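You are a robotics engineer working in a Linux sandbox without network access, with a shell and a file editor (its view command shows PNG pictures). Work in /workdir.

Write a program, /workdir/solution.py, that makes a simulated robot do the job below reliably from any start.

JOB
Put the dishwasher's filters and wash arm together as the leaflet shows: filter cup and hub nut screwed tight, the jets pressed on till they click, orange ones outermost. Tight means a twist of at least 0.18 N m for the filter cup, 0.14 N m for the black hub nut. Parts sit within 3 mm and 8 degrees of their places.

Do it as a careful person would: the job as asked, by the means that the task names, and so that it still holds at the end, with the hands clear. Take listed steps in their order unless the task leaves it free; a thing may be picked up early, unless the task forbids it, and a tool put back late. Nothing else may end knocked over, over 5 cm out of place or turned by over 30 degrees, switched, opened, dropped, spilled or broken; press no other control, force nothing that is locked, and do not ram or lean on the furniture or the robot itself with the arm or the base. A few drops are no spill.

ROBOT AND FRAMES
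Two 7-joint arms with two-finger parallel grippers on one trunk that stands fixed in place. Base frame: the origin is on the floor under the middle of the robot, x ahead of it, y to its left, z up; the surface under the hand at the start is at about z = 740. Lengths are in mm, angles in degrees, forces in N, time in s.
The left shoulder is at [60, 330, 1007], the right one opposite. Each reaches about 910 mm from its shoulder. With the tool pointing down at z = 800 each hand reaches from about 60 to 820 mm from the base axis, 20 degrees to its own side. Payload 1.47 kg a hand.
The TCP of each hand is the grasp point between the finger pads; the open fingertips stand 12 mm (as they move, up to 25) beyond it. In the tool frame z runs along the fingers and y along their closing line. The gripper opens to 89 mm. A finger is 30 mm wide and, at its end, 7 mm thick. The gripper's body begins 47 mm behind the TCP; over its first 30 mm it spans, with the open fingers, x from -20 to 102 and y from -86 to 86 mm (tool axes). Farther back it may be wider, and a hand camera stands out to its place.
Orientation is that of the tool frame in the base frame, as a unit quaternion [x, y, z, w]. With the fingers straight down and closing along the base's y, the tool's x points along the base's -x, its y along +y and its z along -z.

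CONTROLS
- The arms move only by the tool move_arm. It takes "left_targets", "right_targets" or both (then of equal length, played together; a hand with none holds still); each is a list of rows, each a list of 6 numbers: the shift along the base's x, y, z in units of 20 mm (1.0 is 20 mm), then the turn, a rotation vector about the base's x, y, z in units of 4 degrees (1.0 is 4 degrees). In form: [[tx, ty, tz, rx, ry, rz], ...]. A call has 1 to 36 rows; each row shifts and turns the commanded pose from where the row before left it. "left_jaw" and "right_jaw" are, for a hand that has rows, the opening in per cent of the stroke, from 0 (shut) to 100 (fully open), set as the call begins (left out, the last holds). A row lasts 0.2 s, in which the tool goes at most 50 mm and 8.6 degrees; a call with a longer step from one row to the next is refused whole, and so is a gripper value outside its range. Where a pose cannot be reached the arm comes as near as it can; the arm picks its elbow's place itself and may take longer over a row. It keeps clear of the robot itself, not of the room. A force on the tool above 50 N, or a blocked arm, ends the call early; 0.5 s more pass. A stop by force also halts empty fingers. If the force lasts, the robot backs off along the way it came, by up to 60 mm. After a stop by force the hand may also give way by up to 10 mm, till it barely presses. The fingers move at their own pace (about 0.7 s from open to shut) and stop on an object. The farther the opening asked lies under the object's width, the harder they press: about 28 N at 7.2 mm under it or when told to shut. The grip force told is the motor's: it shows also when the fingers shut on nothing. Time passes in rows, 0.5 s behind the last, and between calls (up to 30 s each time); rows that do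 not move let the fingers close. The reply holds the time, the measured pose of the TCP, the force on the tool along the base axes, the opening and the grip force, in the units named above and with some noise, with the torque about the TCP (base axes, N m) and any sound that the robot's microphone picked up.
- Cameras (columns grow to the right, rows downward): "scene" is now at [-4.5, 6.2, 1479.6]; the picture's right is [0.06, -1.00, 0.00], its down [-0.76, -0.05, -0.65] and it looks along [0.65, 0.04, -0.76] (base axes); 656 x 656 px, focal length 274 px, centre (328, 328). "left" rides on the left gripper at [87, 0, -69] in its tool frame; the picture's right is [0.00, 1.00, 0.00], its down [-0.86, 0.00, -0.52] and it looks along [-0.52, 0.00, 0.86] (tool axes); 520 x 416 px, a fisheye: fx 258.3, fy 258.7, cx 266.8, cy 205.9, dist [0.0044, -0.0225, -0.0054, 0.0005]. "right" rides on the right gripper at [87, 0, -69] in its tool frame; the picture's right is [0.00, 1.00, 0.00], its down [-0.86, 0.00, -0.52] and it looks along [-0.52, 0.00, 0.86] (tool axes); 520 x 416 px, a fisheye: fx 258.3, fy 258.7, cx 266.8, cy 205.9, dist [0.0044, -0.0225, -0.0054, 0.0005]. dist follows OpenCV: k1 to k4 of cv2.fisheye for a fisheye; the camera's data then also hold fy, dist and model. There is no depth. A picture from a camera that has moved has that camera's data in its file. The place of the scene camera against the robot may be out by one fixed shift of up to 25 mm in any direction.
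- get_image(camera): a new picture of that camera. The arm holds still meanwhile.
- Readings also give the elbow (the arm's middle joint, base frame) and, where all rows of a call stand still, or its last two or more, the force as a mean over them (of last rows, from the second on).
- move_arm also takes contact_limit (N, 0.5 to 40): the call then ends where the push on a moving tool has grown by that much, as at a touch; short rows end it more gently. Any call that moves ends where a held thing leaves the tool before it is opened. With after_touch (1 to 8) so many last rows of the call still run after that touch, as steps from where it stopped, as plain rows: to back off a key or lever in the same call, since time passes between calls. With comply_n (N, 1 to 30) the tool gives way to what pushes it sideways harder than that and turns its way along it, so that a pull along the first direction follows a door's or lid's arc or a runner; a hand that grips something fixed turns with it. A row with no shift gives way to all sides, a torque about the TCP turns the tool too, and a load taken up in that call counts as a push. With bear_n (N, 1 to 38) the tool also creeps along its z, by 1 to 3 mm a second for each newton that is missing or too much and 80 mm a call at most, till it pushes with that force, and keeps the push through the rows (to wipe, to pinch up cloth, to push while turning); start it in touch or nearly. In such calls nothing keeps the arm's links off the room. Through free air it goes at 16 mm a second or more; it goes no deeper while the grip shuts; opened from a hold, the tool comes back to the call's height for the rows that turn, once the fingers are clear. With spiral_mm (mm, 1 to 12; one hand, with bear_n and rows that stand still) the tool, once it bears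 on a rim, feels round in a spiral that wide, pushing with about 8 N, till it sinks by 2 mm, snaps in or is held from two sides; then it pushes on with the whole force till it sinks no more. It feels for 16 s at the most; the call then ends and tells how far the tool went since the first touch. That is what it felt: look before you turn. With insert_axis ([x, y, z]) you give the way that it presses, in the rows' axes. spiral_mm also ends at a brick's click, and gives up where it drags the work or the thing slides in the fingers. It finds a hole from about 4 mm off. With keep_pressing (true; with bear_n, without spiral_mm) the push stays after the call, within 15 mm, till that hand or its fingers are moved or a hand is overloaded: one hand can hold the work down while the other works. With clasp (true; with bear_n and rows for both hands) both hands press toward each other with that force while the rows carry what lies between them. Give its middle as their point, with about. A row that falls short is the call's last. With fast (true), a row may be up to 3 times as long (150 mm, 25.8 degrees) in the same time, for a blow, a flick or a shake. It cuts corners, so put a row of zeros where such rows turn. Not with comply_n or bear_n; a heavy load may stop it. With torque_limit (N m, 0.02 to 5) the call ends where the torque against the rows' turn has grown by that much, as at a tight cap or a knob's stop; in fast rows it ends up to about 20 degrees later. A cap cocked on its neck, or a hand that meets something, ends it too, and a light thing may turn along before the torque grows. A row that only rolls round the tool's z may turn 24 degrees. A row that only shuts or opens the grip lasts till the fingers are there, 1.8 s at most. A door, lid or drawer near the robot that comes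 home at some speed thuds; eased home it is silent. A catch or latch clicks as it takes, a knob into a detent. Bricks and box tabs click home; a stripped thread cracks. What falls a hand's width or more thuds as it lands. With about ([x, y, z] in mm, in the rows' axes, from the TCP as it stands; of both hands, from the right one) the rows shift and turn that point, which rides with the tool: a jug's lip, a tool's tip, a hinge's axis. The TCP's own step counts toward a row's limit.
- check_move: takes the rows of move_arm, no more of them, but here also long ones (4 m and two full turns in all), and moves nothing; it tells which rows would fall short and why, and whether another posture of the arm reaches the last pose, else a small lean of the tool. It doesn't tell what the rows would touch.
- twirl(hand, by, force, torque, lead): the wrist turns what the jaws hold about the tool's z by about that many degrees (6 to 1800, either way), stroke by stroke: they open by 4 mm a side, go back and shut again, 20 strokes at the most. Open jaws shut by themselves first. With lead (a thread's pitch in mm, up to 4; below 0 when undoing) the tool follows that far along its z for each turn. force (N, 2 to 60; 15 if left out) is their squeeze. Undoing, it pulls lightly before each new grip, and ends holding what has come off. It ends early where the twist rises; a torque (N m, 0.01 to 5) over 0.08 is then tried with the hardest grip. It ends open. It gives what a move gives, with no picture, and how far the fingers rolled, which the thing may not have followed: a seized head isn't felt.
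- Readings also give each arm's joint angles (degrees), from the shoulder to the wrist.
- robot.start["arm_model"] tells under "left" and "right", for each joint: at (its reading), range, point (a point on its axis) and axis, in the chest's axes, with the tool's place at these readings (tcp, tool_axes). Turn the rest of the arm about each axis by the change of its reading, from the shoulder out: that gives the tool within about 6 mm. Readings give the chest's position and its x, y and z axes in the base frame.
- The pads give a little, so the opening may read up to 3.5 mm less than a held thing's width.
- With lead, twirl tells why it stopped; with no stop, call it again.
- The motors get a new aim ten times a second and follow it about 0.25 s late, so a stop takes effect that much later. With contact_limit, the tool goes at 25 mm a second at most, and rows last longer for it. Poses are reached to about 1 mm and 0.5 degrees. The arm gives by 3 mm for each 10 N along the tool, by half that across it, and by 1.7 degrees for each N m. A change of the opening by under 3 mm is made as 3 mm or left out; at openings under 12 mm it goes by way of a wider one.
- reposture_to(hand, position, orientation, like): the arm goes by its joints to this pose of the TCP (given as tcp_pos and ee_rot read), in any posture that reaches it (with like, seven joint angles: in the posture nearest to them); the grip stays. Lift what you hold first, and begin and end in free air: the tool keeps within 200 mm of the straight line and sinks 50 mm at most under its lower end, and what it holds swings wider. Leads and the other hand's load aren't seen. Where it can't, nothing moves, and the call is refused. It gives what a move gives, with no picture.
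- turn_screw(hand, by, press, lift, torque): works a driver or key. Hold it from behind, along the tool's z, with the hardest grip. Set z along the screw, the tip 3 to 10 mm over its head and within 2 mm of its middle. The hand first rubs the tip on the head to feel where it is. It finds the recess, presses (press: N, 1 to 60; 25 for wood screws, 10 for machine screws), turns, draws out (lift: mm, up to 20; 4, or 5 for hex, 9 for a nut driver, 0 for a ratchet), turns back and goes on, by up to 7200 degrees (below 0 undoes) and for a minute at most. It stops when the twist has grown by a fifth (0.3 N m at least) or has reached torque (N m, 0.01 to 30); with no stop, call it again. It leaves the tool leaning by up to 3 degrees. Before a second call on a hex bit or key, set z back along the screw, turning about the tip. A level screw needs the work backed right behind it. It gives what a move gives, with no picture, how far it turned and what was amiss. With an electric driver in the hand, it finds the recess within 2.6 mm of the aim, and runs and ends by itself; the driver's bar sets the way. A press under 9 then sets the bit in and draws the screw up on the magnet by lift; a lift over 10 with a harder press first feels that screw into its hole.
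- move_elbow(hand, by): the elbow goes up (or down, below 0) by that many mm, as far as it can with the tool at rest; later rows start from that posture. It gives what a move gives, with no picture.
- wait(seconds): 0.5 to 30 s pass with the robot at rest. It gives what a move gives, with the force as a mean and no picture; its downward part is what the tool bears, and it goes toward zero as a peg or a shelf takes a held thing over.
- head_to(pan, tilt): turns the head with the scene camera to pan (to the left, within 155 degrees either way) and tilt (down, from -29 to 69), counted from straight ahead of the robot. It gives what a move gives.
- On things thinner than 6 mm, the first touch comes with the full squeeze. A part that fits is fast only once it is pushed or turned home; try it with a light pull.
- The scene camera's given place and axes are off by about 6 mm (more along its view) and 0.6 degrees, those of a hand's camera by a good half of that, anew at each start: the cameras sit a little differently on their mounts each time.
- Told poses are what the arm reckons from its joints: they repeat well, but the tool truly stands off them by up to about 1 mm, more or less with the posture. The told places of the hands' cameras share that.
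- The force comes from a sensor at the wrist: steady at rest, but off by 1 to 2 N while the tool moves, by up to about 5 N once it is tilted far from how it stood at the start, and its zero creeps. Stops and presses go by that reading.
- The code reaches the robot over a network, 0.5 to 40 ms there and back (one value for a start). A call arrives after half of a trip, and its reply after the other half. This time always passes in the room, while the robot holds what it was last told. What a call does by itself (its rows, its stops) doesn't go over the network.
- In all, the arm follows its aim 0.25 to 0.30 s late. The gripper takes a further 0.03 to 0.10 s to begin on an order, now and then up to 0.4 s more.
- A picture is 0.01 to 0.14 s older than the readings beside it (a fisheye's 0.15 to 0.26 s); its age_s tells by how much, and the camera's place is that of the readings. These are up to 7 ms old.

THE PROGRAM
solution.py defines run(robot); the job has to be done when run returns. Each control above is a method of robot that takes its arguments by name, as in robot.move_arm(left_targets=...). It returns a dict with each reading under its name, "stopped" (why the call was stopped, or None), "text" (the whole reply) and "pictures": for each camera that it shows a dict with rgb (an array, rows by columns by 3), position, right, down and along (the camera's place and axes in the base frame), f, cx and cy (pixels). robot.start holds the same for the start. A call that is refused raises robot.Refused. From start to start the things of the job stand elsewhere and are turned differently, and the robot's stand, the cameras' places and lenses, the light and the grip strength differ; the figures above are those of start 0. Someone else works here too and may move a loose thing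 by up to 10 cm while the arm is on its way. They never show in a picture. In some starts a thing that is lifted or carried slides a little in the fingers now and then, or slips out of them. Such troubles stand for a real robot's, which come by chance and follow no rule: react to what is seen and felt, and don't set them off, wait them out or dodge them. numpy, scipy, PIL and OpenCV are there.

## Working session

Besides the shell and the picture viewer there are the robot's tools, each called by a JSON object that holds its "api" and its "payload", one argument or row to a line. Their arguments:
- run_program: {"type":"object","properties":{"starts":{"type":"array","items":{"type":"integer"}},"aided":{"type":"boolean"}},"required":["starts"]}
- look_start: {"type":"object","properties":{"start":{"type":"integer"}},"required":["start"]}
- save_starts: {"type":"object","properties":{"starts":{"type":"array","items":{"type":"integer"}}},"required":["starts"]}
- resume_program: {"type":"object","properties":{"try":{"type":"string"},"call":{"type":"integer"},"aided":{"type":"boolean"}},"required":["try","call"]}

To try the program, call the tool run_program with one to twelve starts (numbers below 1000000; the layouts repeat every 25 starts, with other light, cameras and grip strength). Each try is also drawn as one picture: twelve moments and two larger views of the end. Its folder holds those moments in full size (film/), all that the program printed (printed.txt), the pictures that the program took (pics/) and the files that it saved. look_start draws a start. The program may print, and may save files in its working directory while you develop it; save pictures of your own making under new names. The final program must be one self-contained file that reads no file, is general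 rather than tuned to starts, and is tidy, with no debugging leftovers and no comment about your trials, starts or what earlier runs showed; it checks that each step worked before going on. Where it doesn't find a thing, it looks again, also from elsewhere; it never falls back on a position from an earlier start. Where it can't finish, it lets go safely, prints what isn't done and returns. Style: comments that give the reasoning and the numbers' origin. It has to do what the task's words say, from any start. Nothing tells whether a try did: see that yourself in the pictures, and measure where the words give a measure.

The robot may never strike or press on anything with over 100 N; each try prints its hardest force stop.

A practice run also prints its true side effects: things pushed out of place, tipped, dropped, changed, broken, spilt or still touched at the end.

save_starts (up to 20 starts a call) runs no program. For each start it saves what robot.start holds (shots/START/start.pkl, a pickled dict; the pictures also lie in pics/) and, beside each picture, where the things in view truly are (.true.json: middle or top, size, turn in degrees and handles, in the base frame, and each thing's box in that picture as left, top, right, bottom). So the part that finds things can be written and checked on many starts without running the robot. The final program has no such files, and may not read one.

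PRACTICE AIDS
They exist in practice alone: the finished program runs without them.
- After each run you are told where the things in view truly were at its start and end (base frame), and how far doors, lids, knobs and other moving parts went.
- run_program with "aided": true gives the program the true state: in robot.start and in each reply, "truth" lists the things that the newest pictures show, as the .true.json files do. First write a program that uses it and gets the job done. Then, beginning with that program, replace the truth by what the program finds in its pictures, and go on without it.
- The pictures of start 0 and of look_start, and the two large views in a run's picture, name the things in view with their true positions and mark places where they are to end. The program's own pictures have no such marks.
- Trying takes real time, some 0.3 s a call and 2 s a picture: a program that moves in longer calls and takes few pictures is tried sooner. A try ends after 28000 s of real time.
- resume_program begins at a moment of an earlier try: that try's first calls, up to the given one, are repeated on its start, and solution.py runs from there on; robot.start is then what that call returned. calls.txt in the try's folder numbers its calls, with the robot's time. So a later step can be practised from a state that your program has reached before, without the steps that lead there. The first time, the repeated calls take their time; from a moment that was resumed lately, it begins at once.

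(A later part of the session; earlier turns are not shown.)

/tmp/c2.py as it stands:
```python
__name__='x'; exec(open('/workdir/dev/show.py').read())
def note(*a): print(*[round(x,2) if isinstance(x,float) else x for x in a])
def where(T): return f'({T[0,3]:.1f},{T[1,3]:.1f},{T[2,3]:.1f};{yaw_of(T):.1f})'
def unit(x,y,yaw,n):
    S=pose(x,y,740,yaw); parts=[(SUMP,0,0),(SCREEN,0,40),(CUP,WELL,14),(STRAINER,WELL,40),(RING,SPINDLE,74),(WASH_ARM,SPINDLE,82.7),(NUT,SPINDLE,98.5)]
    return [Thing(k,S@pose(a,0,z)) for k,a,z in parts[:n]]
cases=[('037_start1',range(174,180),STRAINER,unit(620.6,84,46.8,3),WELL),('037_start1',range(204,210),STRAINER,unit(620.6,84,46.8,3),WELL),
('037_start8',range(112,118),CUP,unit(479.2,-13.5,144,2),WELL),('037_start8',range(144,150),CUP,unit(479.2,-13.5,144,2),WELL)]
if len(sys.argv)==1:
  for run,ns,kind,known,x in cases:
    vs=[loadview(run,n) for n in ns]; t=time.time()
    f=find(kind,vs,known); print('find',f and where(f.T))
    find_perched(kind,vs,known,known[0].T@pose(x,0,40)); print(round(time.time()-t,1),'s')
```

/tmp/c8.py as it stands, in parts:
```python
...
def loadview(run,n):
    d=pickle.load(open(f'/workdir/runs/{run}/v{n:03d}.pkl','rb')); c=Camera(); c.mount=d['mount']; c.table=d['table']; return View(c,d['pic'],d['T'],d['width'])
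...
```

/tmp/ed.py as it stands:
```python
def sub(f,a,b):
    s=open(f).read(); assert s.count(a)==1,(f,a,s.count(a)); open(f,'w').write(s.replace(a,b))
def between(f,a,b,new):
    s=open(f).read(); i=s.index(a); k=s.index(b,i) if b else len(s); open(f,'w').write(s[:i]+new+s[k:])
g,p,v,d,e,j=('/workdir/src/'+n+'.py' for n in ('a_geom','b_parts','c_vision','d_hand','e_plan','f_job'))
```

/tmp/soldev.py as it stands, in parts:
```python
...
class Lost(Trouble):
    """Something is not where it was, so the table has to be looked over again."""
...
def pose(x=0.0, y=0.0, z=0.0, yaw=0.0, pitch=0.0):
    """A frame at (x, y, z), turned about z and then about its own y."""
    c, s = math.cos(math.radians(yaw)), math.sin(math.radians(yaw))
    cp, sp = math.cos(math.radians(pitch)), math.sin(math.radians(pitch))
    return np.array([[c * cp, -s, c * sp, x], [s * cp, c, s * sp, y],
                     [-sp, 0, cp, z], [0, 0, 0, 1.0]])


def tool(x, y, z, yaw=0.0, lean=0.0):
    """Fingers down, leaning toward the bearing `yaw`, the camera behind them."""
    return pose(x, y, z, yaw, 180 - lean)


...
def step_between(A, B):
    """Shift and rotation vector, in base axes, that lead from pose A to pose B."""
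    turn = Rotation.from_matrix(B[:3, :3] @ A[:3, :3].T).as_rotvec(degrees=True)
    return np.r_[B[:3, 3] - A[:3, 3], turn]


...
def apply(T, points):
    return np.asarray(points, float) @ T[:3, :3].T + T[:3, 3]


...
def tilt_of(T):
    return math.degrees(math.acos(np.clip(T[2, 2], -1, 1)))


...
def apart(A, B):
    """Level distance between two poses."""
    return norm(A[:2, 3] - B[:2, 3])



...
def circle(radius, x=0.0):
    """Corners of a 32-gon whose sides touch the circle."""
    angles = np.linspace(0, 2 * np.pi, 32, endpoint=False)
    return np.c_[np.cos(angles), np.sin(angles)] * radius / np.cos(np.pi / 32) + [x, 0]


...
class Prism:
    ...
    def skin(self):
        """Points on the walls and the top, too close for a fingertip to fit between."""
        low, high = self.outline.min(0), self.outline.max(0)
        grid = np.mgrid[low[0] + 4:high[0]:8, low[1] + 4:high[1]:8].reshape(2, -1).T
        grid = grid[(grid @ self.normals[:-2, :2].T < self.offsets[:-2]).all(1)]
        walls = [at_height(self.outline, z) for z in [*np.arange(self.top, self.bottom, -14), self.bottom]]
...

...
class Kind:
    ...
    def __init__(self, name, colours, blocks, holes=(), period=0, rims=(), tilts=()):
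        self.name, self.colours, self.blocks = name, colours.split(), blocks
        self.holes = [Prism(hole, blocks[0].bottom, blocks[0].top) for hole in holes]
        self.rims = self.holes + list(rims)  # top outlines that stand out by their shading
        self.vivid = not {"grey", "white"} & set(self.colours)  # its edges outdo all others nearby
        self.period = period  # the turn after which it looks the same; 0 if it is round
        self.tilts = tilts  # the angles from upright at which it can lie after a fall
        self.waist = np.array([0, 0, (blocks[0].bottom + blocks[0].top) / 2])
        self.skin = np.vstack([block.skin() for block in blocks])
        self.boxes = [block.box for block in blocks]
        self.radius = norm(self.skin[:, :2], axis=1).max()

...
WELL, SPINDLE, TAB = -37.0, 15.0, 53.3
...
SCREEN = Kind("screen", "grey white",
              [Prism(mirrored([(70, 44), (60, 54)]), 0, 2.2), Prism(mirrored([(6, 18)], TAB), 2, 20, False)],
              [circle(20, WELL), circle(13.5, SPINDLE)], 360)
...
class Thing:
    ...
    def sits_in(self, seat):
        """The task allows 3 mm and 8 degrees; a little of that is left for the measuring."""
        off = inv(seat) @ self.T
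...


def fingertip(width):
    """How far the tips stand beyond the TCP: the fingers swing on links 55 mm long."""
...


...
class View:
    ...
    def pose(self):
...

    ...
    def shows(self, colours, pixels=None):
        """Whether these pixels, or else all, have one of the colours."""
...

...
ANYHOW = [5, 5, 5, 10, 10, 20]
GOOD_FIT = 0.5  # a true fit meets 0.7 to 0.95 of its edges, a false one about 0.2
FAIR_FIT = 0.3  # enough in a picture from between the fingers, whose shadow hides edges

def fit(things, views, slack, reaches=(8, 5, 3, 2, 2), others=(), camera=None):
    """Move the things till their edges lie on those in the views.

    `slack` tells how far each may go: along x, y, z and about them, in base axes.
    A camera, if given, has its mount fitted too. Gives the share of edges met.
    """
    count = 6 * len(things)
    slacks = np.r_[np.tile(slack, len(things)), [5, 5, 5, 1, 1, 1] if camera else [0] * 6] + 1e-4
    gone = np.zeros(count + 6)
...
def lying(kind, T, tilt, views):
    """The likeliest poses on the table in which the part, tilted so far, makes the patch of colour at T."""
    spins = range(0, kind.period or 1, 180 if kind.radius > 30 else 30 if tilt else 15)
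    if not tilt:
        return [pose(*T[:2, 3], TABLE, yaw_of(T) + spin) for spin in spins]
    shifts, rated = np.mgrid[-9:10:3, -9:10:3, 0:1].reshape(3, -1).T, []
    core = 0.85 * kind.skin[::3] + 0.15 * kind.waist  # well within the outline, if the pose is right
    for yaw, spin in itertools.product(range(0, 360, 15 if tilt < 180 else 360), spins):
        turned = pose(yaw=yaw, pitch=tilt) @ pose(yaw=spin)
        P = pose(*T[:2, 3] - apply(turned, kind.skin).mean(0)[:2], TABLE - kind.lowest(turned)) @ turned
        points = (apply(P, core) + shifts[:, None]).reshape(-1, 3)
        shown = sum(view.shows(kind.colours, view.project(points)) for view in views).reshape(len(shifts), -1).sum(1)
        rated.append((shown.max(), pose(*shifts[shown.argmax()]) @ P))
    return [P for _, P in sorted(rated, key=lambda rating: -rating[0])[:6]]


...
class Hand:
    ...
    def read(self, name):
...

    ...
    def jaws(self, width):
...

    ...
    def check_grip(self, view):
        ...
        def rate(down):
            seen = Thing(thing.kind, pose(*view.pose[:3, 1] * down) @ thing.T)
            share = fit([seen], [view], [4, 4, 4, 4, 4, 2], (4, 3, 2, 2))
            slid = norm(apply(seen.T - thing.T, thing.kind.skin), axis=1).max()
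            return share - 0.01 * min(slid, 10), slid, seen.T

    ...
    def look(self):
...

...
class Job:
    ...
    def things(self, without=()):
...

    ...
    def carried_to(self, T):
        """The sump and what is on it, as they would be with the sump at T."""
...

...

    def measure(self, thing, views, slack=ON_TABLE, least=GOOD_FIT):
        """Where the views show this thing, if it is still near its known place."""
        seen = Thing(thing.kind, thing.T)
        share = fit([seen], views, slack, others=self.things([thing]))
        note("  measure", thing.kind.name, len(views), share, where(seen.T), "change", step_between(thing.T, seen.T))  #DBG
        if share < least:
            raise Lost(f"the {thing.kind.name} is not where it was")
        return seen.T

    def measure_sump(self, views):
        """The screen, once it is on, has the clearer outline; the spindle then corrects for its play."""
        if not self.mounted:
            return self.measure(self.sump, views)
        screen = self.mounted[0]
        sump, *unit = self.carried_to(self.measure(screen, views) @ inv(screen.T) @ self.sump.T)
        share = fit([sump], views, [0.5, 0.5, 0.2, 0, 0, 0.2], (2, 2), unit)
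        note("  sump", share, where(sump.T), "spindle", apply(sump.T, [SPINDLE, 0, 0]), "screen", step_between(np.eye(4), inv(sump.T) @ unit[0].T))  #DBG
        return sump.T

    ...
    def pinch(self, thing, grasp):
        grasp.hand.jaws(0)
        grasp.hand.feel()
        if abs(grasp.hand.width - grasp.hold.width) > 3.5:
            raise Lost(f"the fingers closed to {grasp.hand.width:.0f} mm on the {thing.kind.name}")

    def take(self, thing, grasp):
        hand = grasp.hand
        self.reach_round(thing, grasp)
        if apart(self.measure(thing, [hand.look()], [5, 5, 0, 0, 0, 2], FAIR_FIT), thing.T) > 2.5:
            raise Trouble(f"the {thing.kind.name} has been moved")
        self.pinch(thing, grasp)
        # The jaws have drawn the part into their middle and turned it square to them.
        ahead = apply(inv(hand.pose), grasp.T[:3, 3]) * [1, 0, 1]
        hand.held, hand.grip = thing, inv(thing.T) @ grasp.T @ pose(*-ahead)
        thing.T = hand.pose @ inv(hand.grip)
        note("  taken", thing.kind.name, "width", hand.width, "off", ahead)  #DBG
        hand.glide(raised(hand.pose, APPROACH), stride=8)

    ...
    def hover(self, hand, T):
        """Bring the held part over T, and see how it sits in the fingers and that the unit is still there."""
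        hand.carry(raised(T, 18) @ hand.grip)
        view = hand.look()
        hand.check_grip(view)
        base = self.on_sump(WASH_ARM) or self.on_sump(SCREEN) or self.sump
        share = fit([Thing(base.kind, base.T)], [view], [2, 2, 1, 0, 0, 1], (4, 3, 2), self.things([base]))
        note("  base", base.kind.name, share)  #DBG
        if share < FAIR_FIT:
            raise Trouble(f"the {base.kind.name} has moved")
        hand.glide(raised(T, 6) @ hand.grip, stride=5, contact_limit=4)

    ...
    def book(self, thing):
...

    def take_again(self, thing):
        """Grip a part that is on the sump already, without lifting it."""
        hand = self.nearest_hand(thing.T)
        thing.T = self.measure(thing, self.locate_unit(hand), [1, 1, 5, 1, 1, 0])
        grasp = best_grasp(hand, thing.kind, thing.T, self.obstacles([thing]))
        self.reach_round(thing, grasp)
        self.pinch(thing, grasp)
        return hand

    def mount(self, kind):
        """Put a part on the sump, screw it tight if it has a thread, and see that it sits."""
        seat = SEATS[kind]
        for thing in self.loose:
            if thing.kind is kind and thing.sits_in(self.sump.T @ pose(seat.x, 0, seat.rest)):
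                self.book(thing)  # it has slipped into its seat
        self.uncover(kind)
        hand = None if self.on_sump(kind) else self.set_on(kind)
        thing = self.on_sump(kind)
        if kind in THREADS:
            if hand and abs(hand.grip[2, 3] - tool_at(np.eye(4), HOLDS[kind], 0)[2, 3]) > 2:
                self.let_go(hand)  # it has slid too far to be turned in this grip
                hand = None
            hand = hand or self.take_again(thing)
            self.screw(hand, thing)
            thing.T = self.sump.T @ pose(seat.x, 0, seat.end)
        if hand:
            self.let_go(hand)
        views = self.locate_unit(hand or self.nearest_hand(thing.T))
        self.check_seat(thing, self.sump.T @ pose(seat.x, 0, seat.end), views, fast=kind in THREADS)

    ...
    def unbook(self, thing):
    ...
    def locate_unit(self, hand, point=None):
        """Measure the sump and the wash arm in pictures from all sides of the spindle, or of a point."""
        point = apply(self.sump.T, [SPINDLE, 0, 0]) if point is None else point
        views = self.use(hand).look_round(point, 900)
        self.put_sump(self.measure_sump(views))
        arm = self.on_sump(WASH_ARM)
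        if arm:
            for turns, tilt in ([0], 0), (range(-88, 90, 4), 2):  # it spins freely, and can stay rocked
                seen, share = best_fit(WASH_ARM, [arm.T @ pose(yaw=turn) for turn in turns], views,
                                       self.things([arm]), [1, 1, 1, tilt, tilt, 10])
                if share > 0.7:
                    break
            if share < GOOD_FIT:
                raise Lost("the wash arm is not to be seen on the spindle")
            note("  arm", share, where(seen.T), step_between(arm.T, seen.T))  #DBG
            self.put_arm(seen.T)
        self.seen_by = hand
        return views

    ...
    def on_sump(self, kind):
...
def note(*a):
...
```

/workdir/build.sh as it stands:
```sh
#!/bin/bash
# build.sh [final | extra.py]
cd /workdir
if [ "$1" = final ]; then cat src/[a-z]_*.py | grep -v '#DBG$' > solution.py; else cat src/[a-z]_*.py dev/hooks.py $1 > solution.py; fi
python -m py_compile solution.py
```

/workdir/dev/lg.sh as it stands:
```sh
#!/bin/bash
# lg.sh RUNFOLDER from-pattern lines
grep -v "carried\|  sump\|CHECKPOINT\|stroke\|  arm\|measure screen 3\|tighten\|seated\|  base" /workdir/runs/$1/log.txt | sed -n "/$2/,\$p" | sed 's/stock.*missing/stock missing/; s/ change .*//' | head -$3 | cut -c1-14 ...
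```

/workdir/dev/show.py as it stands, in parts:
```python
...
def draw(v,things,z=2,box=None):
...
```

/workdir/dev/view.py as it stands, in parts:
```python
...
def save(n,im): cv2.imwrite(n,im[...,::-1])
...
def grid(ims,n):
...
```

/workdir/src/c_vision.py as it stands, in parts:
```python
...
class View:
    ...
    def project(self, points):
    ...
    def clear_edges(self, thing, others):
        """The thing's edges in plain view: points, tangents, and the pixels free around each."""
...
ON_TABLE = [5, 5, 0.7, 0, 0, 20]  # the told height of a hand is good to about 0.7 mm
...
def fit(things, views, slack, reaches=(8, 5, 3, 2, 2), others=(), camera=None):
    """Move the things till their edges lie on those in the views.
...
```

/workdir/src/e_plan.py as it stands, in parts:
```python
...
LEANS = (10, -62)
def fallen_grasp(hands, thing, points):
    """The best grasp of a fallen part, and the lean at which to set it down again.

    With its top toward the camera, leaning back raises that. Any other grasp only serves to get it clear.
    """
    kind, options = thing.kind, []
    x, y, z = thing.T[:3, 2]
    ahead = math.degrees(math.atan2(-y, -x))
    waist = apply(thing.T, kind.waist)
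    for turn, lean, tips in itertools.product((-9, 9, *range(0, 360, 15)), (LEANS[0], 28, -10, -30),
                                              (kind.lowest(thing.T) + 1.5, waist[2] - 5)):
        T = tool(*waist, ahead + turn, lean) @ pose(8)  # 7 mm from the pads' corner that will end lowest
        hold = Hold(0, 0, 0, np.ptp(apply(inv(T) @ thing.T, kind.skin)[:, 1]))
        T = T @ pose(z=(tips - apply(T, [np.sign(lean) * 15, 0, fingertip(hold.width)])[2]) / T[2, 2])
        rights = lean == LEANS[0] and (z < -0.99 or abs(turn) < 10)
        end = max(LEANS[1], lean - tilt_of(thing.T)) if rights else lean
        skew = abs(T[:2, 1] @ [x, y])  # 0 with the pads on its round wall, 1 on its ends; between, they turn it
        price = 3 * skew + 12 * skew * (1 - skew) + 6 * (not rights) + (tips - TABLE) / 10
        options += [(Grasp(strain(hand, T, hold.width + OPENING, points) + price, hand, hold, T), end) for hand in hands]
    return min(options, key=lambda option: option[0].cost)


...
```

```bash
cd /workdir; dev/lg.sh 040_start17 "DROP hub" 30; echo; dev/lg.sh 040_start19 "DROP bear" 22
```

```text
1126.4 DROP hub nut off 9.04 (647.3,-76.8,870.1;-62.8)
1129.8 TROUBLE the hub nut is no longer in the fingers
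1228.9 stock missing []
1249.6   locate hub nut (594.8,-125.7,755.3;-60.3) tilt 86.42 moved 0.31
1249.6 shift hub nut right 86.42 (594.8,-125.7,755.3;-60.3) to (530.0,-198.1,768.9;-60.3) leans 10.00 10.00
1256.6   measure hub nut 1 0.25 (595.7,-124.9,755.3;-62.6)
1256.6 TROUBLE the hub nut is not where it was
1361.3 stock missing []
1384.1   locate hub nut (594.9,-125.7,755.6;-61.1) tilt 87.15 moved 0.11
1384.1 shift hub nut right 87.15 (594.9,-125.7,755.6;-61.1) to (530.0,-198.1,768.9;-61.1) leans 10.00 10.00
1392.0   measure hub nut 1 0.28 (595.8,-125.4,755.6;-61.0)
1392.0 TROUBLE the hub nut is not where it was
1495.0 stock missing []
1518.7   locate hub nut (594.9,-125.5,755.3;-62.9) tilt 86.83 moved 18.49
1518.7 shift hub nut right 86.83 (594.9,-125.5,755.3;-62.9) to (530.0,-198.1,768.9;-62.9) leans 10.00 10.00
1525.9   measure hub nut 1 0.28 (596.1,-124.4,755.3;-63.6)
1525.9 TROUBLE the hub nut is not where it was
1630.7 stock missing []
1653.3   locate hub nut (594.9,-125.5,755.6;-62.0) tilt 88.38 moved 0.36
1653.3 shift hub nut right 88.38 (594.9,-125.5,755.6;-62.0) to (530.0,-198.1,768.9;-62.0) leans 10.00 10.00
1660.9   measure hub nut 1 0.18 (595.6,-125.2,755.6;-62.4)
1660.9 TROUBLE the hub nut is not where it was
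1762.8 stock missing []
1785.8   locate hub nut (594.9,-125.8,755.6;-61.5) tilt 87.00 moved 0.33
1785.8 shift hub nut right 87.00 (594.9,-125.8,755.6;-61.5) to (530.0,-198.1,768.9;-61.5) leans 10.00 10.00
1792.9   measure hub nut 1 0.25 (595.7,-125.5,755.6;-61.6)
1792.9 TROUBLE the hub nut is not where it was
1899.1 stock missing []
1921.3   locate hub nut (595.6,-125.5,755.6;-62.7) tilt 87.65 moved 0.60
1921.3 shift hub nut right 87.65 (595.6,-125.5,755.6;-62.7) to (530.0,-198.1,768.9;-62.7) leans 10.00 10.00

 644.7 DROP bearing ring off 41.76 (637.9,212.7,869.1;65.7)
 645.6 HEARD thud
 647.8 TROUBLE the bearing ring is no longer in the fingers
 775.0   perched bearing ring 0.91 0.47 (639.3,213.6,782.2;29.9) tilt 0.75
 775.0 stock missing []
 799.2   perched bearing ring 1.00 0.61 (639.6,213.4,782.5;-65.1) tilt 0.52
 799.2   locate bearing ring (639.6,213.4,782.5;-65.1) tilt 0.52 moved 0.41
 799.2 shift bearing ring left 0.52 (639.6,213.4,782.5;-65.1) to (530.0,261.8,770.7;-95.1) leans 28.00 28.00
 819.1   measure bearing ring 1 0.72 (639.3,213.7,782.5;-65.1)
 821.4 TROUBLE the fingers closed to 0 mm on the bearing ring
 954.4   perched bearing ring 0.98 0.47 (639.8,211.2,782.4;-89.0) tilt 1.28
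 954.4 stock missing []
 977.6   perched bearing ring 0.97 0.59 (639.5,211.0,782.4;148.5) tilt 2.15
 977.6   locate bearing ring (639.5,211.0,782.4;148.5) tilt 2.15 moved 0.31
 977.6 shift bearing ring left 2.15 (639.5,211.0,782.4;148.5) to (530.0,261.8,770.7;58.5) leans 28.00 28.00
 996.0   measure bearing ring 1 0.74 (640.0,211.2,782.4;148.5)
 998.3 TROUBLE the fingers closed to 0 mm on the bearing ring
1126.2   perched bearing ring 0.98 0.45 (641.2,209.7,782.2;35.1) tilt 2.01
1126.2 stock missing []
1146.3   perched bearing ring 0.98 0.55 (641.0,209.3,782.2;-85.6) tilt 3.58
1146.3   locate bearing ring (641.0,209.3,782.2;-85.6) tilt 3.58 moved 0.40
1146.3 TROUBLE the bearing ring cannot be taken where it is
```

```bash
cd /workdir; grep "pic \|locate hub\|inhand hub\|CHECK hub\|measure hub" runs/040_start15/trace.txt | sed -n '/1239.6/,/1666.0/p' | cut -c1-60 | tr -s ' ' | tr '\n' ';' | cut -c1-900; echo; grep -A14 "stroke 821" runs/040_start15/trace.txt | cut -c1-200 | head -8
```

```text
1239.6 locate hub nut (574.6,-66.6,755.2;-76.5) tilt 86.91; pic 226;1247.5 measure hub nut 1 0.61 (574.3,-65.9,755.2;-76.1) ch; pic 227; pic 228; pic 229;1288.6 locate hub nut (615.7,-177.7,739.6;0.3) tilt 0.00 m; pic 230; pic 231; pic 232; pic 233; pic 234; pic 235;1314.8 locate hub nut (615.9,-177.7,739.5;-2.5) tilt 0.00 ; pic 236;1323.1 measure hub nut 1 0.62 (615.3,-178.0,739.5;147.4) c; pic 237;1334.6 inhand hub nut 0.80 slid 0.72 [-0.44 0.49 0.07 0; pic 238; pic 239; pic 240;1653.0 CHECK hub nut [-0.94 2.53 -1.74 -0.59 0.12 -0.13]; pic 241; pic 242; pic 243;1666.0 measure hub nut 3 0.32 (480.9,-25.1,830.6;-134.6) c;

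1379.4   stroke 821 330 [ 0.6  0.5 -4.1] [-0.1  1.5  7.2] [-0.06 -0.02  0.02] False
1381.4   > r move [[0.0, 0.0, 0.0, 0.0, 0.0, 0.0], 45.945945945945944] (482.1,-23.6,876.3;51.4) e[0.1, 0.3, 2.2] F[0.2, 0.2, 0.3] T[-0.03, 0.03, 0.0] w40.8  
1385.2   > r move [[0.0, 0.0, -0.0, 0.0, 0.0, 330.3]] (481.2,-23.6,872.1;22.3) e[-0.8, 0.3, -2.0] F[0.2, 0.5, -0.3] T[-0.08, 0.02, 0.01] w40.8  
1386.4   > r move [[0.0, 0.0, 0.0, 0.0, 0.0, 0.0], 0.0] (480.3,-21.0,873.0;22.3) e[-1.7, 2.9, -1.1] F[-0.5, 4.6, 0.1] T[0.06, 0.08, -0.05] w14.7  
1387.2   > r move [0.08, [0.0, 0.0, -1.8, 0.0, 0.0, -330.0]] (480.1,-21.4,873.0;20.5) e[0.0, 0.0, 0.0] F[1.0, -0.5, 0.2] T[0.11, 0.09, -0.21] w14.7 stopped in row 2 (right hand): the torque grew by th
1387.2   stroke 1151 330 [-1.9  2.5 -7.5] [ 1.  -0.5  0.2] [ 0.11  0.09 -0.21] True
1388.4   > r move [[-1.1, -0.9, -4.1, 0.0, 0.0, 0.0]] (480.0,-21.4,873.0;20.6) e[1.0, 0.9, 4.1] F[-0.6, -0.3, 6.0] T[0.08, 0.1, -0.16] w14.7  
1389.6   > r move [[-0.8, -0.5, -2.4, 0.0, 0.0, 0.0]] (479.9,-21.4,873.0;20.7) e[1.7, 1.5, 6.5] F[-0.4, -0.9, 8.9] T[0.03, 0.06, -0.19] w14.7  
```

```bash
cd /workdir; cat > /tmp/c9.py <<'E'
import sys; sys.argv.append('x'); exec(open('/tmp/c2.py').read())
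ims=[]
for run,ns,P,h in (('040_start15',(223,224,225),(576,-75,755),45),('040_start15',(227,228,229),(616,-178,755),45),('040_start15',(233,234,235),(616,-178,755),45),('040_start15',(238,239,240),(487,-19,840),90)):
    for n in ns:
        v=loadview(run,n); u=v.project(np.array([P]))[0].astype(int); u=np.clip(u,[h,h],[520-h,416-h])
        ims.append(cv2.resize(draw(v,[],2,(u[0]-h,u[1]-h,u[0]+h,u[1]+h)),(250,250)))
save('/tmp/a.png',grid(ims,6))
E
python /tmp/c9.py
```

```text
(no output)
```

View /tmp/a.png

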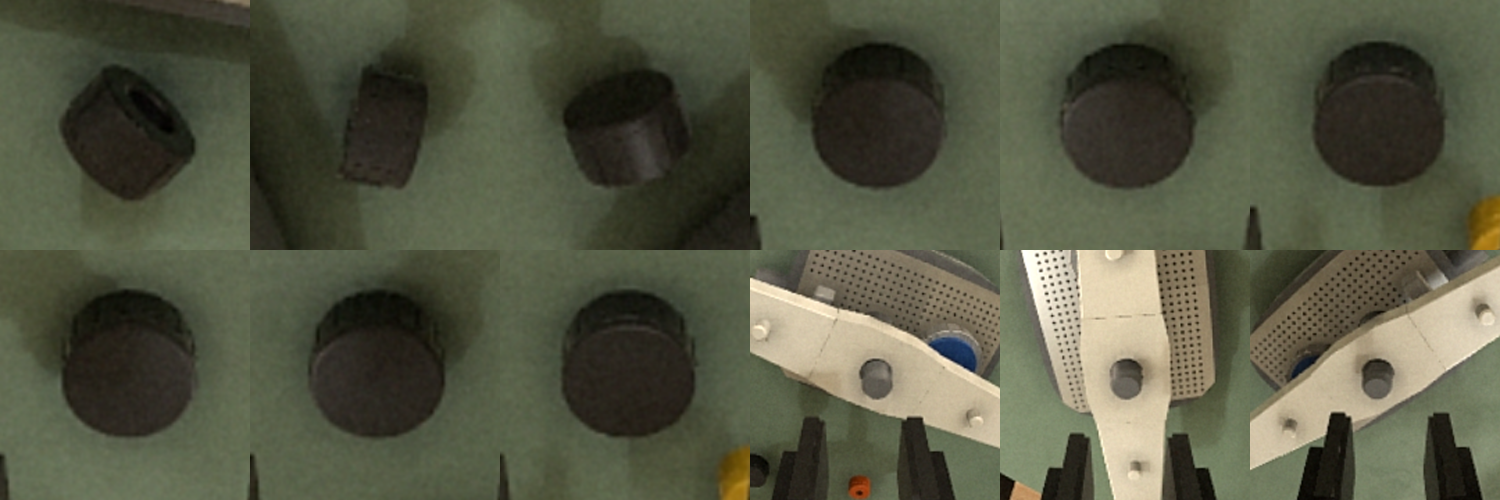

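```bash
cd /workdir; grep "  sump\|  arm\|measure screen 3" runs/040_start15/log.txt | awk '$1>1050 && $1<1670' | cut -c1-170; awk '$1>=1332 && $1<=1380' runs/040_start15/trace.txt | grep -v "pic\|inhand\|base" | sed 's/np.float64//' | cut -c1-185
```

```text
1301.4   measure screen 3 0.79 (491.9,-13.7,780.8;-134.0) change [-5.4  -5.28  0.2   0.   -0.   -0.02]
1301.4   sump 0.40 (491.9,-13.4,740.9;-134.0) spindle [481.49 -24.16 740.86] screen [ 0.23  0.2  39.98  0.    0.   -0.02]
1301.4   arm 0.95 (486.0,-18.9,823.2;-133.7) [ 4.21  5.06 -0.65  0.   -0.    0.01]
1653.0   measure screen 3 0.78 (491.9,-14.8,780.9;-134.6) change [-0.06 -1.45  0.01 -0.   -0.   -0.59]
1653.0   sump 0.48 (491.8,-14.5,740.9;-134.6) spindle [481.26 -25.14 740.87] screen [ 0.21  0.29 39.99 -0.    0.    0.01]
1653.0   arm 0.98 (486.3,-19.4,823.1;-139.6) [ 0.48  0.61 -0.07  1.08  0.98 -5.32]
1666.0   measure screen 3 0.84 (491.9,-14.7,780.9;-134.6) change [ 0.09 -0.22 -0.   -0.   -0.    0.05]
1666.0   sump 0.45 (492.0,-14.3,740.9;-134.6) spindle [481.45 -24.98 740.9 ] screen [ 0.34  0.2  39.98  0.    0.    0.02]
1666.0   arm 0.97 (486.5,-19.0,823.0;-139.6) [-0.05  0.15 -0.12 -0.    0.   -0.01]
1332.8   > r repo [] (481.8,-23.9,902.8;-149.0) e[0.3, 0.3, 0.3] F[0.1, 0.2, 0.1] T[-0.03, 0.03, 0.0] w31.7  
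1333.6   > r repo [] (481.4,-24.2,900.1;-149.1) e[-0.2, -0.1, 0.5] F[0.3, 0.3, 0.3] T[-0.04, 0.06, -0.01] w31.7  
1333.6   carried 13 top 902.47
1334.6   > r wait [0.5] (481.5,-24.2,900.4;-149.1) e[-0.1, -0.1, 0.8] F[0.3, 0.4, 0.3] T[-0.06, 0.06, -0.01] w31.7  
1335.9   > r move [4, [0.0, 0.0, -12.0, 0.0, 0.0, 0.0]] (481.6,-24.2,888.0;-149.1) e[0.0, -0.1, 0.4] F[0.1, 0.4, 0.2] T[-0.06, 0.02, 0.0] w31.7  
1336.9   > r move [[0.0, 0.0, 3.4, 0.0, 0.0, 0.0]] (481.7,-24.1,891.2;-149.1) e[0.1, -0.0, 0.2] F[-0.1, 0.5, 0.0] T[-0.08, 0.01, -0.01] w31.7  
1339.3   > r move [4, [0.0, 0.0, -14.5, 0.0, 0.0, 0.0]] (482.0,-23.9,880.5;-149.1) e[0.0, 0.0, 0.0] F[0.0, 0.3, 0.7] T[-0.06, 0.02, -0.01] w31.7 stopped in row 8 (right hand): the force
1339.3   seated hub nut 0.00 0.00 off [ 0.42  0.2  -0.02] F [0.  0.3 0.7]
1339.3   screw range 160 170
1342.3   > r move [0.08, [0.0, 0.0, -0.9, 0.0, 0.0, -160.0]] (481.5,-24.0,880.4;50.7) e[-0.5, -0.1, 0.8] F[-0.6, -0.1, 2.7] T[-0.02, -0.04, 0.0] w31.7  
1342.3   stroke 0 160 [-0.5 -0.1 -0.1] [-0.6 -0.1  2.7] [-0.02 -0.04  0.  ] False
1343.3   > r move [[0.0, 0.0, 0.0, 0.0, 0.0, 0.0], 45.945945945945944] (481.2,-24.5,879.4;50.9) e[-0.8, -0.6, -0.2] F[0.4, 0.5, -0.2] T[-0.07, 0.06, -0.01] w40.3  
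1347.1   > r move [[0.0, 0.0, -0.0, 0.0, 0.0, 330.2]] (482.1,-23.9,879.2;21.3) e[0.1, 0.0, -0.4] F[0.5, 0.4, -0.5] T[-0.05, 0.08, -0.01] w40.3  
1348.2   > r move [[0.0, 0.0, 0.0, 0.0, 0.0, 0.0], 0.0] (482.0,-23.9,879.3;21.3) e[0.0, 0.0, -0.3] F[0.4, 0.2, -0.4] T[-0.03, 0.06, -0.01] w0.0  
1353.2   > r move [0.08, [0.0, 0.0, -1.8, 0.0, 0.0, -330.0]] (481.8,-24.3,876.9;51.2) e[-0.2, -0.4, -0.9] F[0.0, 0.1, 0.0] T[-0.02, 0.01, -0.01] w0.0  
1353.2   stroke 160 330 [-0.2 -0.4 -3.6] [0.  0.1 0. ] [-0.02  0.01 -0.01] False
1354.4   > r move [[0.0, 0.0, 0.0, 0.0, 0.0, 0.0], 45.945945945945944] (481.8,-24.2,876.9;51.1) e[-0.2, -0.3, -0.9] F[0.1, 0.4, 0.2] T[-0.07, 0.02, 0.0] w41.3  
1358.2   > r move [[0.0, 0.0, -0.0, 0.0, 0.0, 330.1]] (481.8,-23.4,877.0;21.4) e[-0.2, 0.5, -0.8] F[0.3, -0.1, -0.2] T[0.02, 0.05, 0.0] w41.3  
1359.4   > r move [[0.0, 0.0, 0.0, 0.0, 0.0, 0.0], 0.0] (481.5,-24.4,877.1;21.4) e[-0.5, -0.5, -0.7] F[-0.1, 0.4, -0.2] T[-0.07, -0.01, -0.02] w0.0  
1364.8   > r move [0.08, [0.0, 0.0, -1.8, 0.0, 0.0, -330.0]] (481.9,-24.0,876.4;50.8) e[-0.1, -0.1, 0.5] F[0.9, 1.0, 4.3] T[-0.06, 0.03, 0.0] w0.0  
1364.8   stroke 490 330 [-0.1 -0.1 -4.1] [0.9 1.  4.3] [-0.06  0.03  0.  ] False
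1366.4   > r move [[0.0, 0.0, 0.0, 0.0, 0.0, 0.0], 45.945945945945944] (481.8,-24.1,876.3;50.6) e[-0.2, -0.2, 0.4] F[0.2, 0.6, 0.0] T[-0.09, 0.05, -0.01] w40.8  
1370.2   > r move [[0.0, 0.0, -0.0, 0.0, 0.0, 330.6]] (481.4,-23.9,875.1;22.0) e[-0.6, 0.0, -0.8] F[0.1, 0.5, 0.2] T[-0.07, 0.02, -0.02] w40.8  
1371.6   > r move [[0.0, 0.0, 0.0, 0.0, 0.0, 0.0], 0.0] (481.6,-23.8,876.3;22.0) e[-0.4, 0.1, 0.4] F[-0.5, 0.7, 2.6] T[-0.04, 0.05, -0.03] w0.0  
1379.4   > r move [0.08, [0.0, 0.0, -1.8, 0.0, 0.0, -330.0]] (482.6,-23.4,876.4;51.7) e[0.6, 0.5, 2.3] F[-0.1, 1.5, 7.2] T[-0.06, -0.02, 0.02] w0.0  
1379.4   stroke 821 330 [ 0.6  0.5 -4.1] [-0.1  1.5  7.2] [-0.06 -0.02  0.02] False
```

```bash
cd /workdir; cat > /tmp/c10.py <<'E'
import sys; sys.argv.append('x'); exec(open('/tmp/c2.py').read())
vs=[loadview('040_start15',n) for n in (230,231,232)]
U=unit(497.3,-8.4,-134,6); sc=U[1]; others=[t for t in U if t is not sc]
out=[]
for reaches in ((8,5,3,2,2),(5,3,2,2),(3,2,2),(8,),(8,5),(8,5,3)):
    s=Thing(SCREEN,sc.T); sh=fit([s],vs,ON_TABLE,reaches,others); print(reaches,round(sh,2),where(s.T)); out.append(s)
ims=[]
for s in (out[0],out[2]):
  for v in vs:
    u=v.project(sc.T[None,:3,3])[0].astype(int); h=140; u=np.clip(u,[h,h],[520-h,416-h]); im=draw(v,[],2)
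    P,_,free=v.clear_edges(Thing(SCREEN,sc.T),others)
    for q,f in zip(v.project(apply(s.T,P)),free): cv2.circle(im,tuple(((q+.5)*2).astype(int).tolist()),2,(255,0,255) if f>12 else (0,255,255) if f>6 else (255,0,0),-1)
    ims.append(im[(u[1]-h)*2:(u[1]+h)*2,(u[0]-h)*2:(u[0]+h)*2])
save('/tmp/a.png',grid(ims,3))
E
python /tmp/c10.py; cat runs/03[3-9]*/log.txt runs/040*/log.txt 2>/dev/null | grep "measure screen 3" | sed 's/[][]/ /g' | awk '{d=sqrt($8*$8+$9*$9); n++; if(d>3){m++; print $5,$8,$9}} END{print n,m}' | tr '\n' ';'
```

```text
(8, 5, 3, 2, 2) 0.77 (491.9,-13.7,780.5;-134.0)
(5, 3, 2, 2) 1.0 (497.2,-8.2,780.3;-133.9)
(3, 2, 2) 1.0 (497.2,-8.2,780.3;-133.9)
(8,) 0.92 (491.3,-14.5,780.2;-133.9)
(8, 5) 0.89 (491.8,-13.8,780.2;-134.1)
(8, 5, 3) 0.79 (492.0,-13.6,780.4;-134.0)
0.79 -5.4 -5.28;411 1;
```

View /tmp/a.png

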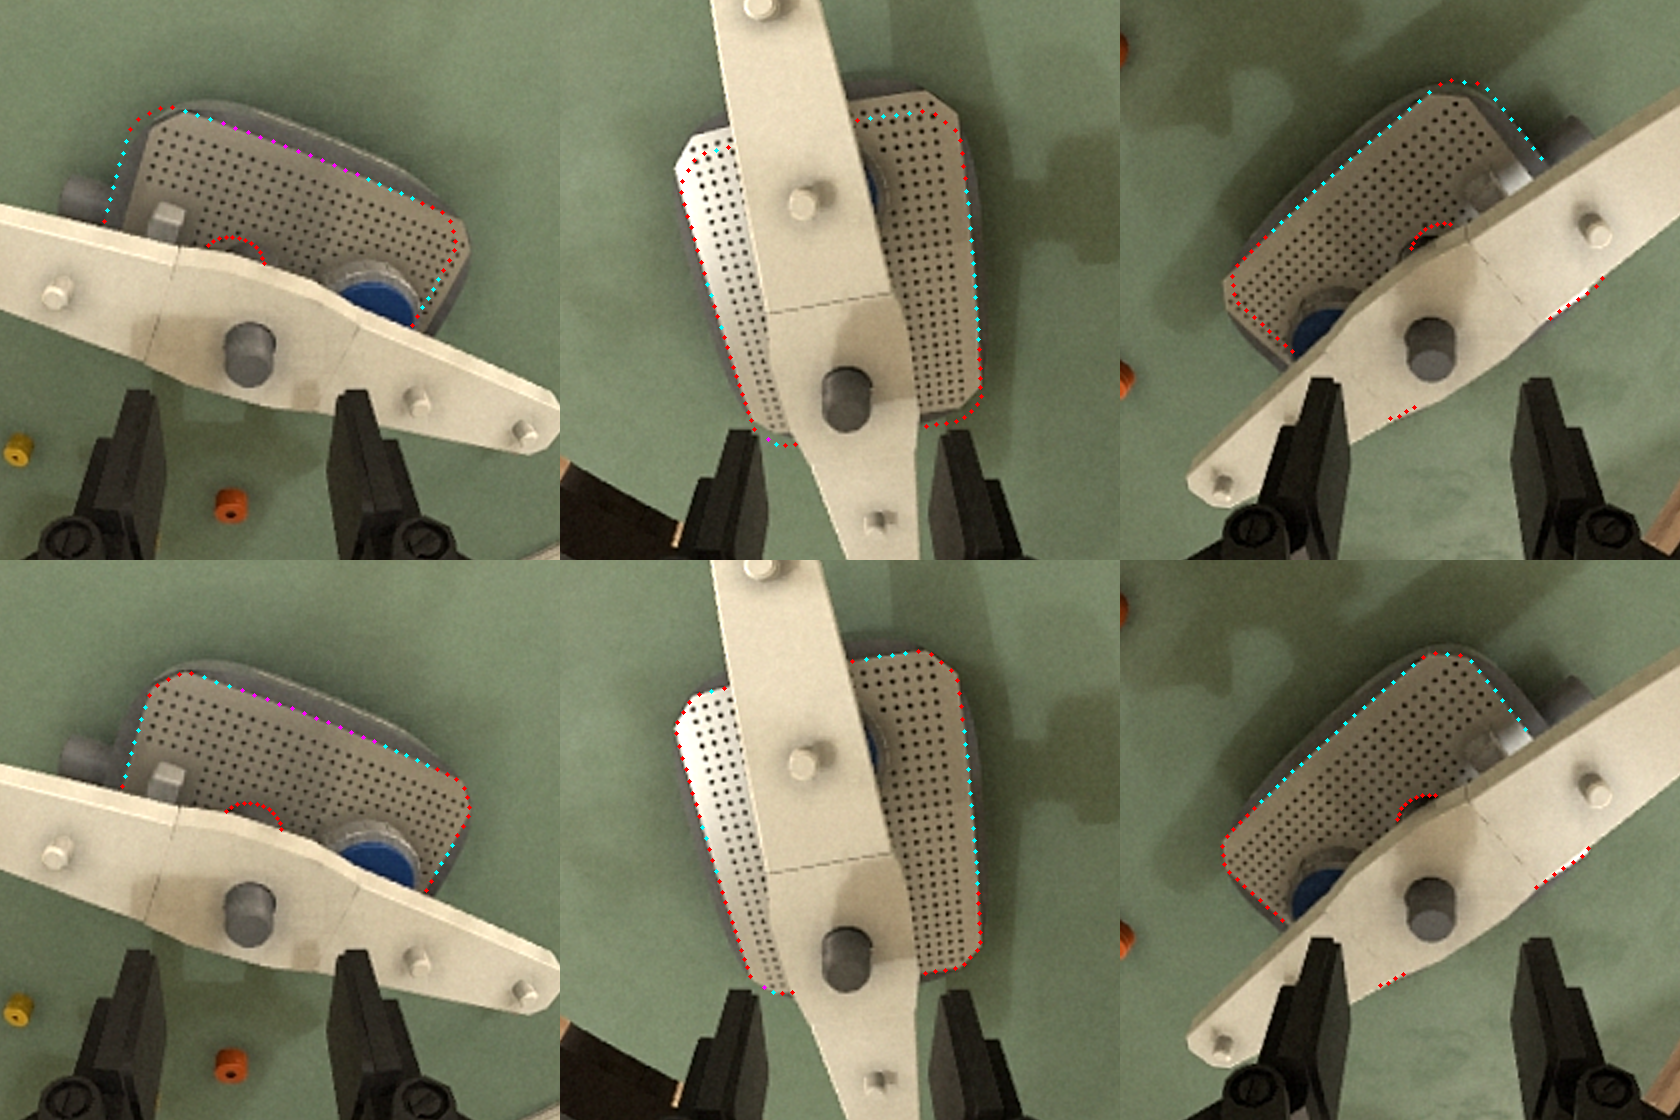

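```bash
cd /workdir; cat > /tmp/e8.py <<'E'
exec(open('/tmp/ed.py').read())
between(j,'    def measure(self, thing','    def measure_sump','''    def measure(self, thing, views, slack=ON_TABLE):
        """Where the views show this thing, or None if it is not near its known place.

        The screen's ends lie 8 mm from the sump's and can be taken for them, so it is fitted from either side too.
        """
        def rate(shift, reaches):
            seen = Thing(thing.kind, thing.T @ pose(shift))
            return fit([seen], views, slack, reaches, self.things([thing])) - 0.005 * abs(shift), seen.T

        share, T = max([rate(0, WIDE)] + [rate(shift, NARROW) for shift in (0, -6, 6)], key=lambda rated: rated[0])
        note("  measure", thing.kind.name, len(views), share, where(T), "change", step_between(thing.T, T))  #DBG
        return T if share > GOOD_FIT else None

''')
between(j,'''        if not self.mounted:
            return self.measure(self.sump, views)''','''        share = fit([sump], views, [0.5''','''        mark = self.on_sump(SCREEN) or self.sump
        T = self.measure(mark, views)
        if T is None:
            raise Lost("the sump is not where it was")
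        if mark is self.sump:
            return T
        sump, *unit = self.carried_to(T @ inv(mark.T) @ self.sump.T)
''')
sub(j,'''        share = fit([sump], views, [0.5, 0.5, 0.2, 0, 0, 0.2], (2, 2), unit)
        note("  sump", share, where''','''        fit([sump], views, [0.5, 0.5, 0.2, 0, 0, 0.2], (2, 2), unit)
        note("  sump", where''')
sub(v,'''def fit(things, views, slack, reaches=(8, 5, 3, 2, 2),''','''def fit(things, views, slack, reaches=WIDE,''')
sub(v,'''GOOD_FIT = 0.5''','''WIDE, NARROW = (8, 5, 3, 2, 2), (4, 3, 2, 2)  # how many pixels far each round of a fit seeks edges
GOOD_FIT = 0.5''')
sub(d,'''[4, 4, 4, 4, 4, 2], (4, 3, 2, 2))''','''[4, 4, 4, 4, 4, 2], NARROW)''')
sub(j,'''[2, 2, 1, 0, 0, 1], (4, 3, 2), self''','''[2, 2, 1, 0, 0, 1], NARROW, self''')
sub(j,'''        if apart(self.measure(thing, [hand.look()], [5, 5, 0, 0, 0, 2], FAIR_FIT), thing.T) > 2.5:
            raise Trouble''','''        view, seen = hand.look(), Thing(thing.kind, thing.T)
        if fit([seen], [view], [5, 5, 0, 0, 0, 2], others=self.things([thing])) > FAIR_FIT:
            moved = apart(seen.T, thing.T) > 2.5
        else:  # it is gone, or too dark for edges
            moved = view.shows(["table"], view.project(apply(thing.T, thing.kind.core))).mean() > 0.15
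            note("  no edges", thing.kind.name, moved)  #DBG
        if moved:
            raise Trouble''')
sub(p,'''        self.boxes = [block.box''','''        self.core = 0.85 * self.skin[::3] + 0.15 * self.waist  # points well within its outline
        self.boxes = [block.box''')
sub(v,'''    core = 0.85 * kind.skin[::3] + 0.15 * kind.waist  # well within the outline, if the pose is right
''','')
sub(v,'apply(P, core)','apply(P, kind.core)')
sub(j,'''        thing.T = self.measure(thing, self.locate_unit(hand), [1, 1, 5, 1, 1, 0])
''','''        T = self.measure(thing, self.locate_unit(hand), [1, 1, 5, 1, 1, 0])
        if T is None:
            self.unbook(thing)
        thing.T = T
''')
sub(j,'''        for thing in self.loose:
            if thing.kind is kind and thing.sits_in(self.sump.T @ pose(seat.x, 0, seat.rest)):
                self.book(thing)  # it has slipped into its seat
''','''        for thing in [t for t in self.loose if t.kind is kind]:
            height = np.clip((thing.T - self.sump.T)[2, 3], seat.end, seat.rest)
            if thing.sits_in(self.sump.T @ pose(seat.x, 0, height)):
                self.book(thing)  # it has slipped into its seat
''')
sub(j,'''                hand.jaws(0)
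                roll = -back
''','''                hand.jaws(0)
                if abs(hand.width - hold.width) > 3.5:
                    self.unbook(thing)
                roll = -back
''')
sub(j,'''            if share < GOOD_FIT:
                raise Lost("the wash arm is not''','''            if share < GOOD_FIT or apart(seen.T, self.sump.T @ pose(SPINDLE)) > 4:  # its play is 0.8 mm
                raise Lost("the wash arm is not''')
sub(e,'''        T = tool(*waist, ahead + turn, lean) @ pose(8)  # 7 mm from the pads' corner that will end lowest
''','''        rights = lean == LEANS[0] and (z < -0.99 or abs(turn) < 10)
        end = max(LEANS[1], lean - tilt_of(thing.T)) if rights else lean
        T = tool(*waist, ahead + turn, lean) @ pose(-8 * np.sign(end))  # 7 mm from the pads' corner that ends lowest
''')
sub(e,'''        rights = lean == LEANS[0] and (z < -0.99 or abs(turn) < 10)
        end = max(LEANS[1], lean - tilt_of(thing.T)) if rights else lean
        skew''','''        skew''')
sub(e,'''        skew = abs''','''        if apply(T, [-8 * -np.sign(end), 0, fingertip(hold.width)])[2] > waist[2] + 1:
            continue  # the pads would not reach down to its middle
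        skew = abs''')
sub(e,'[-8 * -np.sign(end), 0,','[8 * np.sign(end), 0,')
E
python /tmp/e8.py; ./build.sh; cp solution.py /tmp/soldev.py; ./build.sh final; sed -n '/^def fallen_grasp/,/^def free_turning/p' src/e_plan.py; cat runs/03[3-9]*/log.txt runs/040*/log.txt | grep "  sump \|  arm " | sed 's/[][(,;)]/ /g' | awk '$2=="sump"{x=$9;y=$10} $2=="arm"{d=sqrt(($4-x)^2+($5-y)^2); h[int(d*2)/2]++} END{for(k in h) print k,h[k]}' | sort -n | tr '\n' ';'
```

```text
def fallen_grasp(hands, thing, points):
    """The best grasp of a fallen part, and the lean at which to set it down again.

    With its top toward the camera, leaning back raises that. Any other grasp only serves to get it clear.
    """
    kind, options = thing.kind, []
    x, y, z = thing.T[:3, 2]
    ahead = math.degrees(math.atan2(-y, -x))
    waist = apply(thing.T, kind.waist)
    for turn, lean, tips in itertools.product((-9, 9, *range(0, 360, 15)), (LEANS[0], 28, -10, -30),
                                              (kind.lowest(thing.T) + 1.5, waist[2] - 5)):
        rights = lean == LEANS[0] and (z < -0.99 or abs(turn) < 10)
        end = max(LEANS[1], lean - tilt_of(thing.T)) if rights else lean
        T = tool(*waist, ahead + turn, lean) @ pose(-8 * np.sign(end))  # 7 mm from the pads' corner that ends lowest
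        hold = Hold(0, 0, 0, np.ptp(apply(inv(T) @ thing.T, kind.skin)[:, 1]))
        T = T @ pose(z=(tips - apply(T, [np.sign(lean) * 15, 0, fingertip(hold.width)])[2]) / T[2, 2])
        if apply(T, [8 * np.sign(end), 0, fingertip(hold.width)])[2] > waist[2] + 1:
            continue  # the pads would not reach down to its middle
        skew = abs(T[:2, 1] @ [x, y])  # 0 with the pads on its round wall, 1 on its ends; between, they turn it
        price = 3 * skew + 12 * skew * (1 - skew) + 6 * (not rights) + (tips - TABLE) / 10
        options += [(Grasp(strain(hand, T, hold.width + OPENING, points) + price, hand, hold, T), end) for hand in hands]
    return min(options, key=lambda option: option[0].cost)


def free_turning(hand, T, width, points):
0 31;0.5 21;1 7;1.5 1;6.5 1;7.5 2;656.5 2;657 5;657.5 7;658 1;706 1;706.5 3;707 9;707.5 1;710.5 2;711 10;711.5 2;726.5 1;727 5;727.5 5;728 3;792.5 7;793 7;793.5 4;924 6;924.5 7;925 1;952.5 1;953 5;953.5 4;954 8;959 1;959.5 3;960 10;960.5 1;968.5 7;969 8;975.5 5;976 10;976.5 9;977 3;1073.5 1;1074 2;1074.5 4;1075.5 2;1076 3;1076.5 1;1077 1;1192.5 1;1193 5;1193.5 7;1194 1;
```

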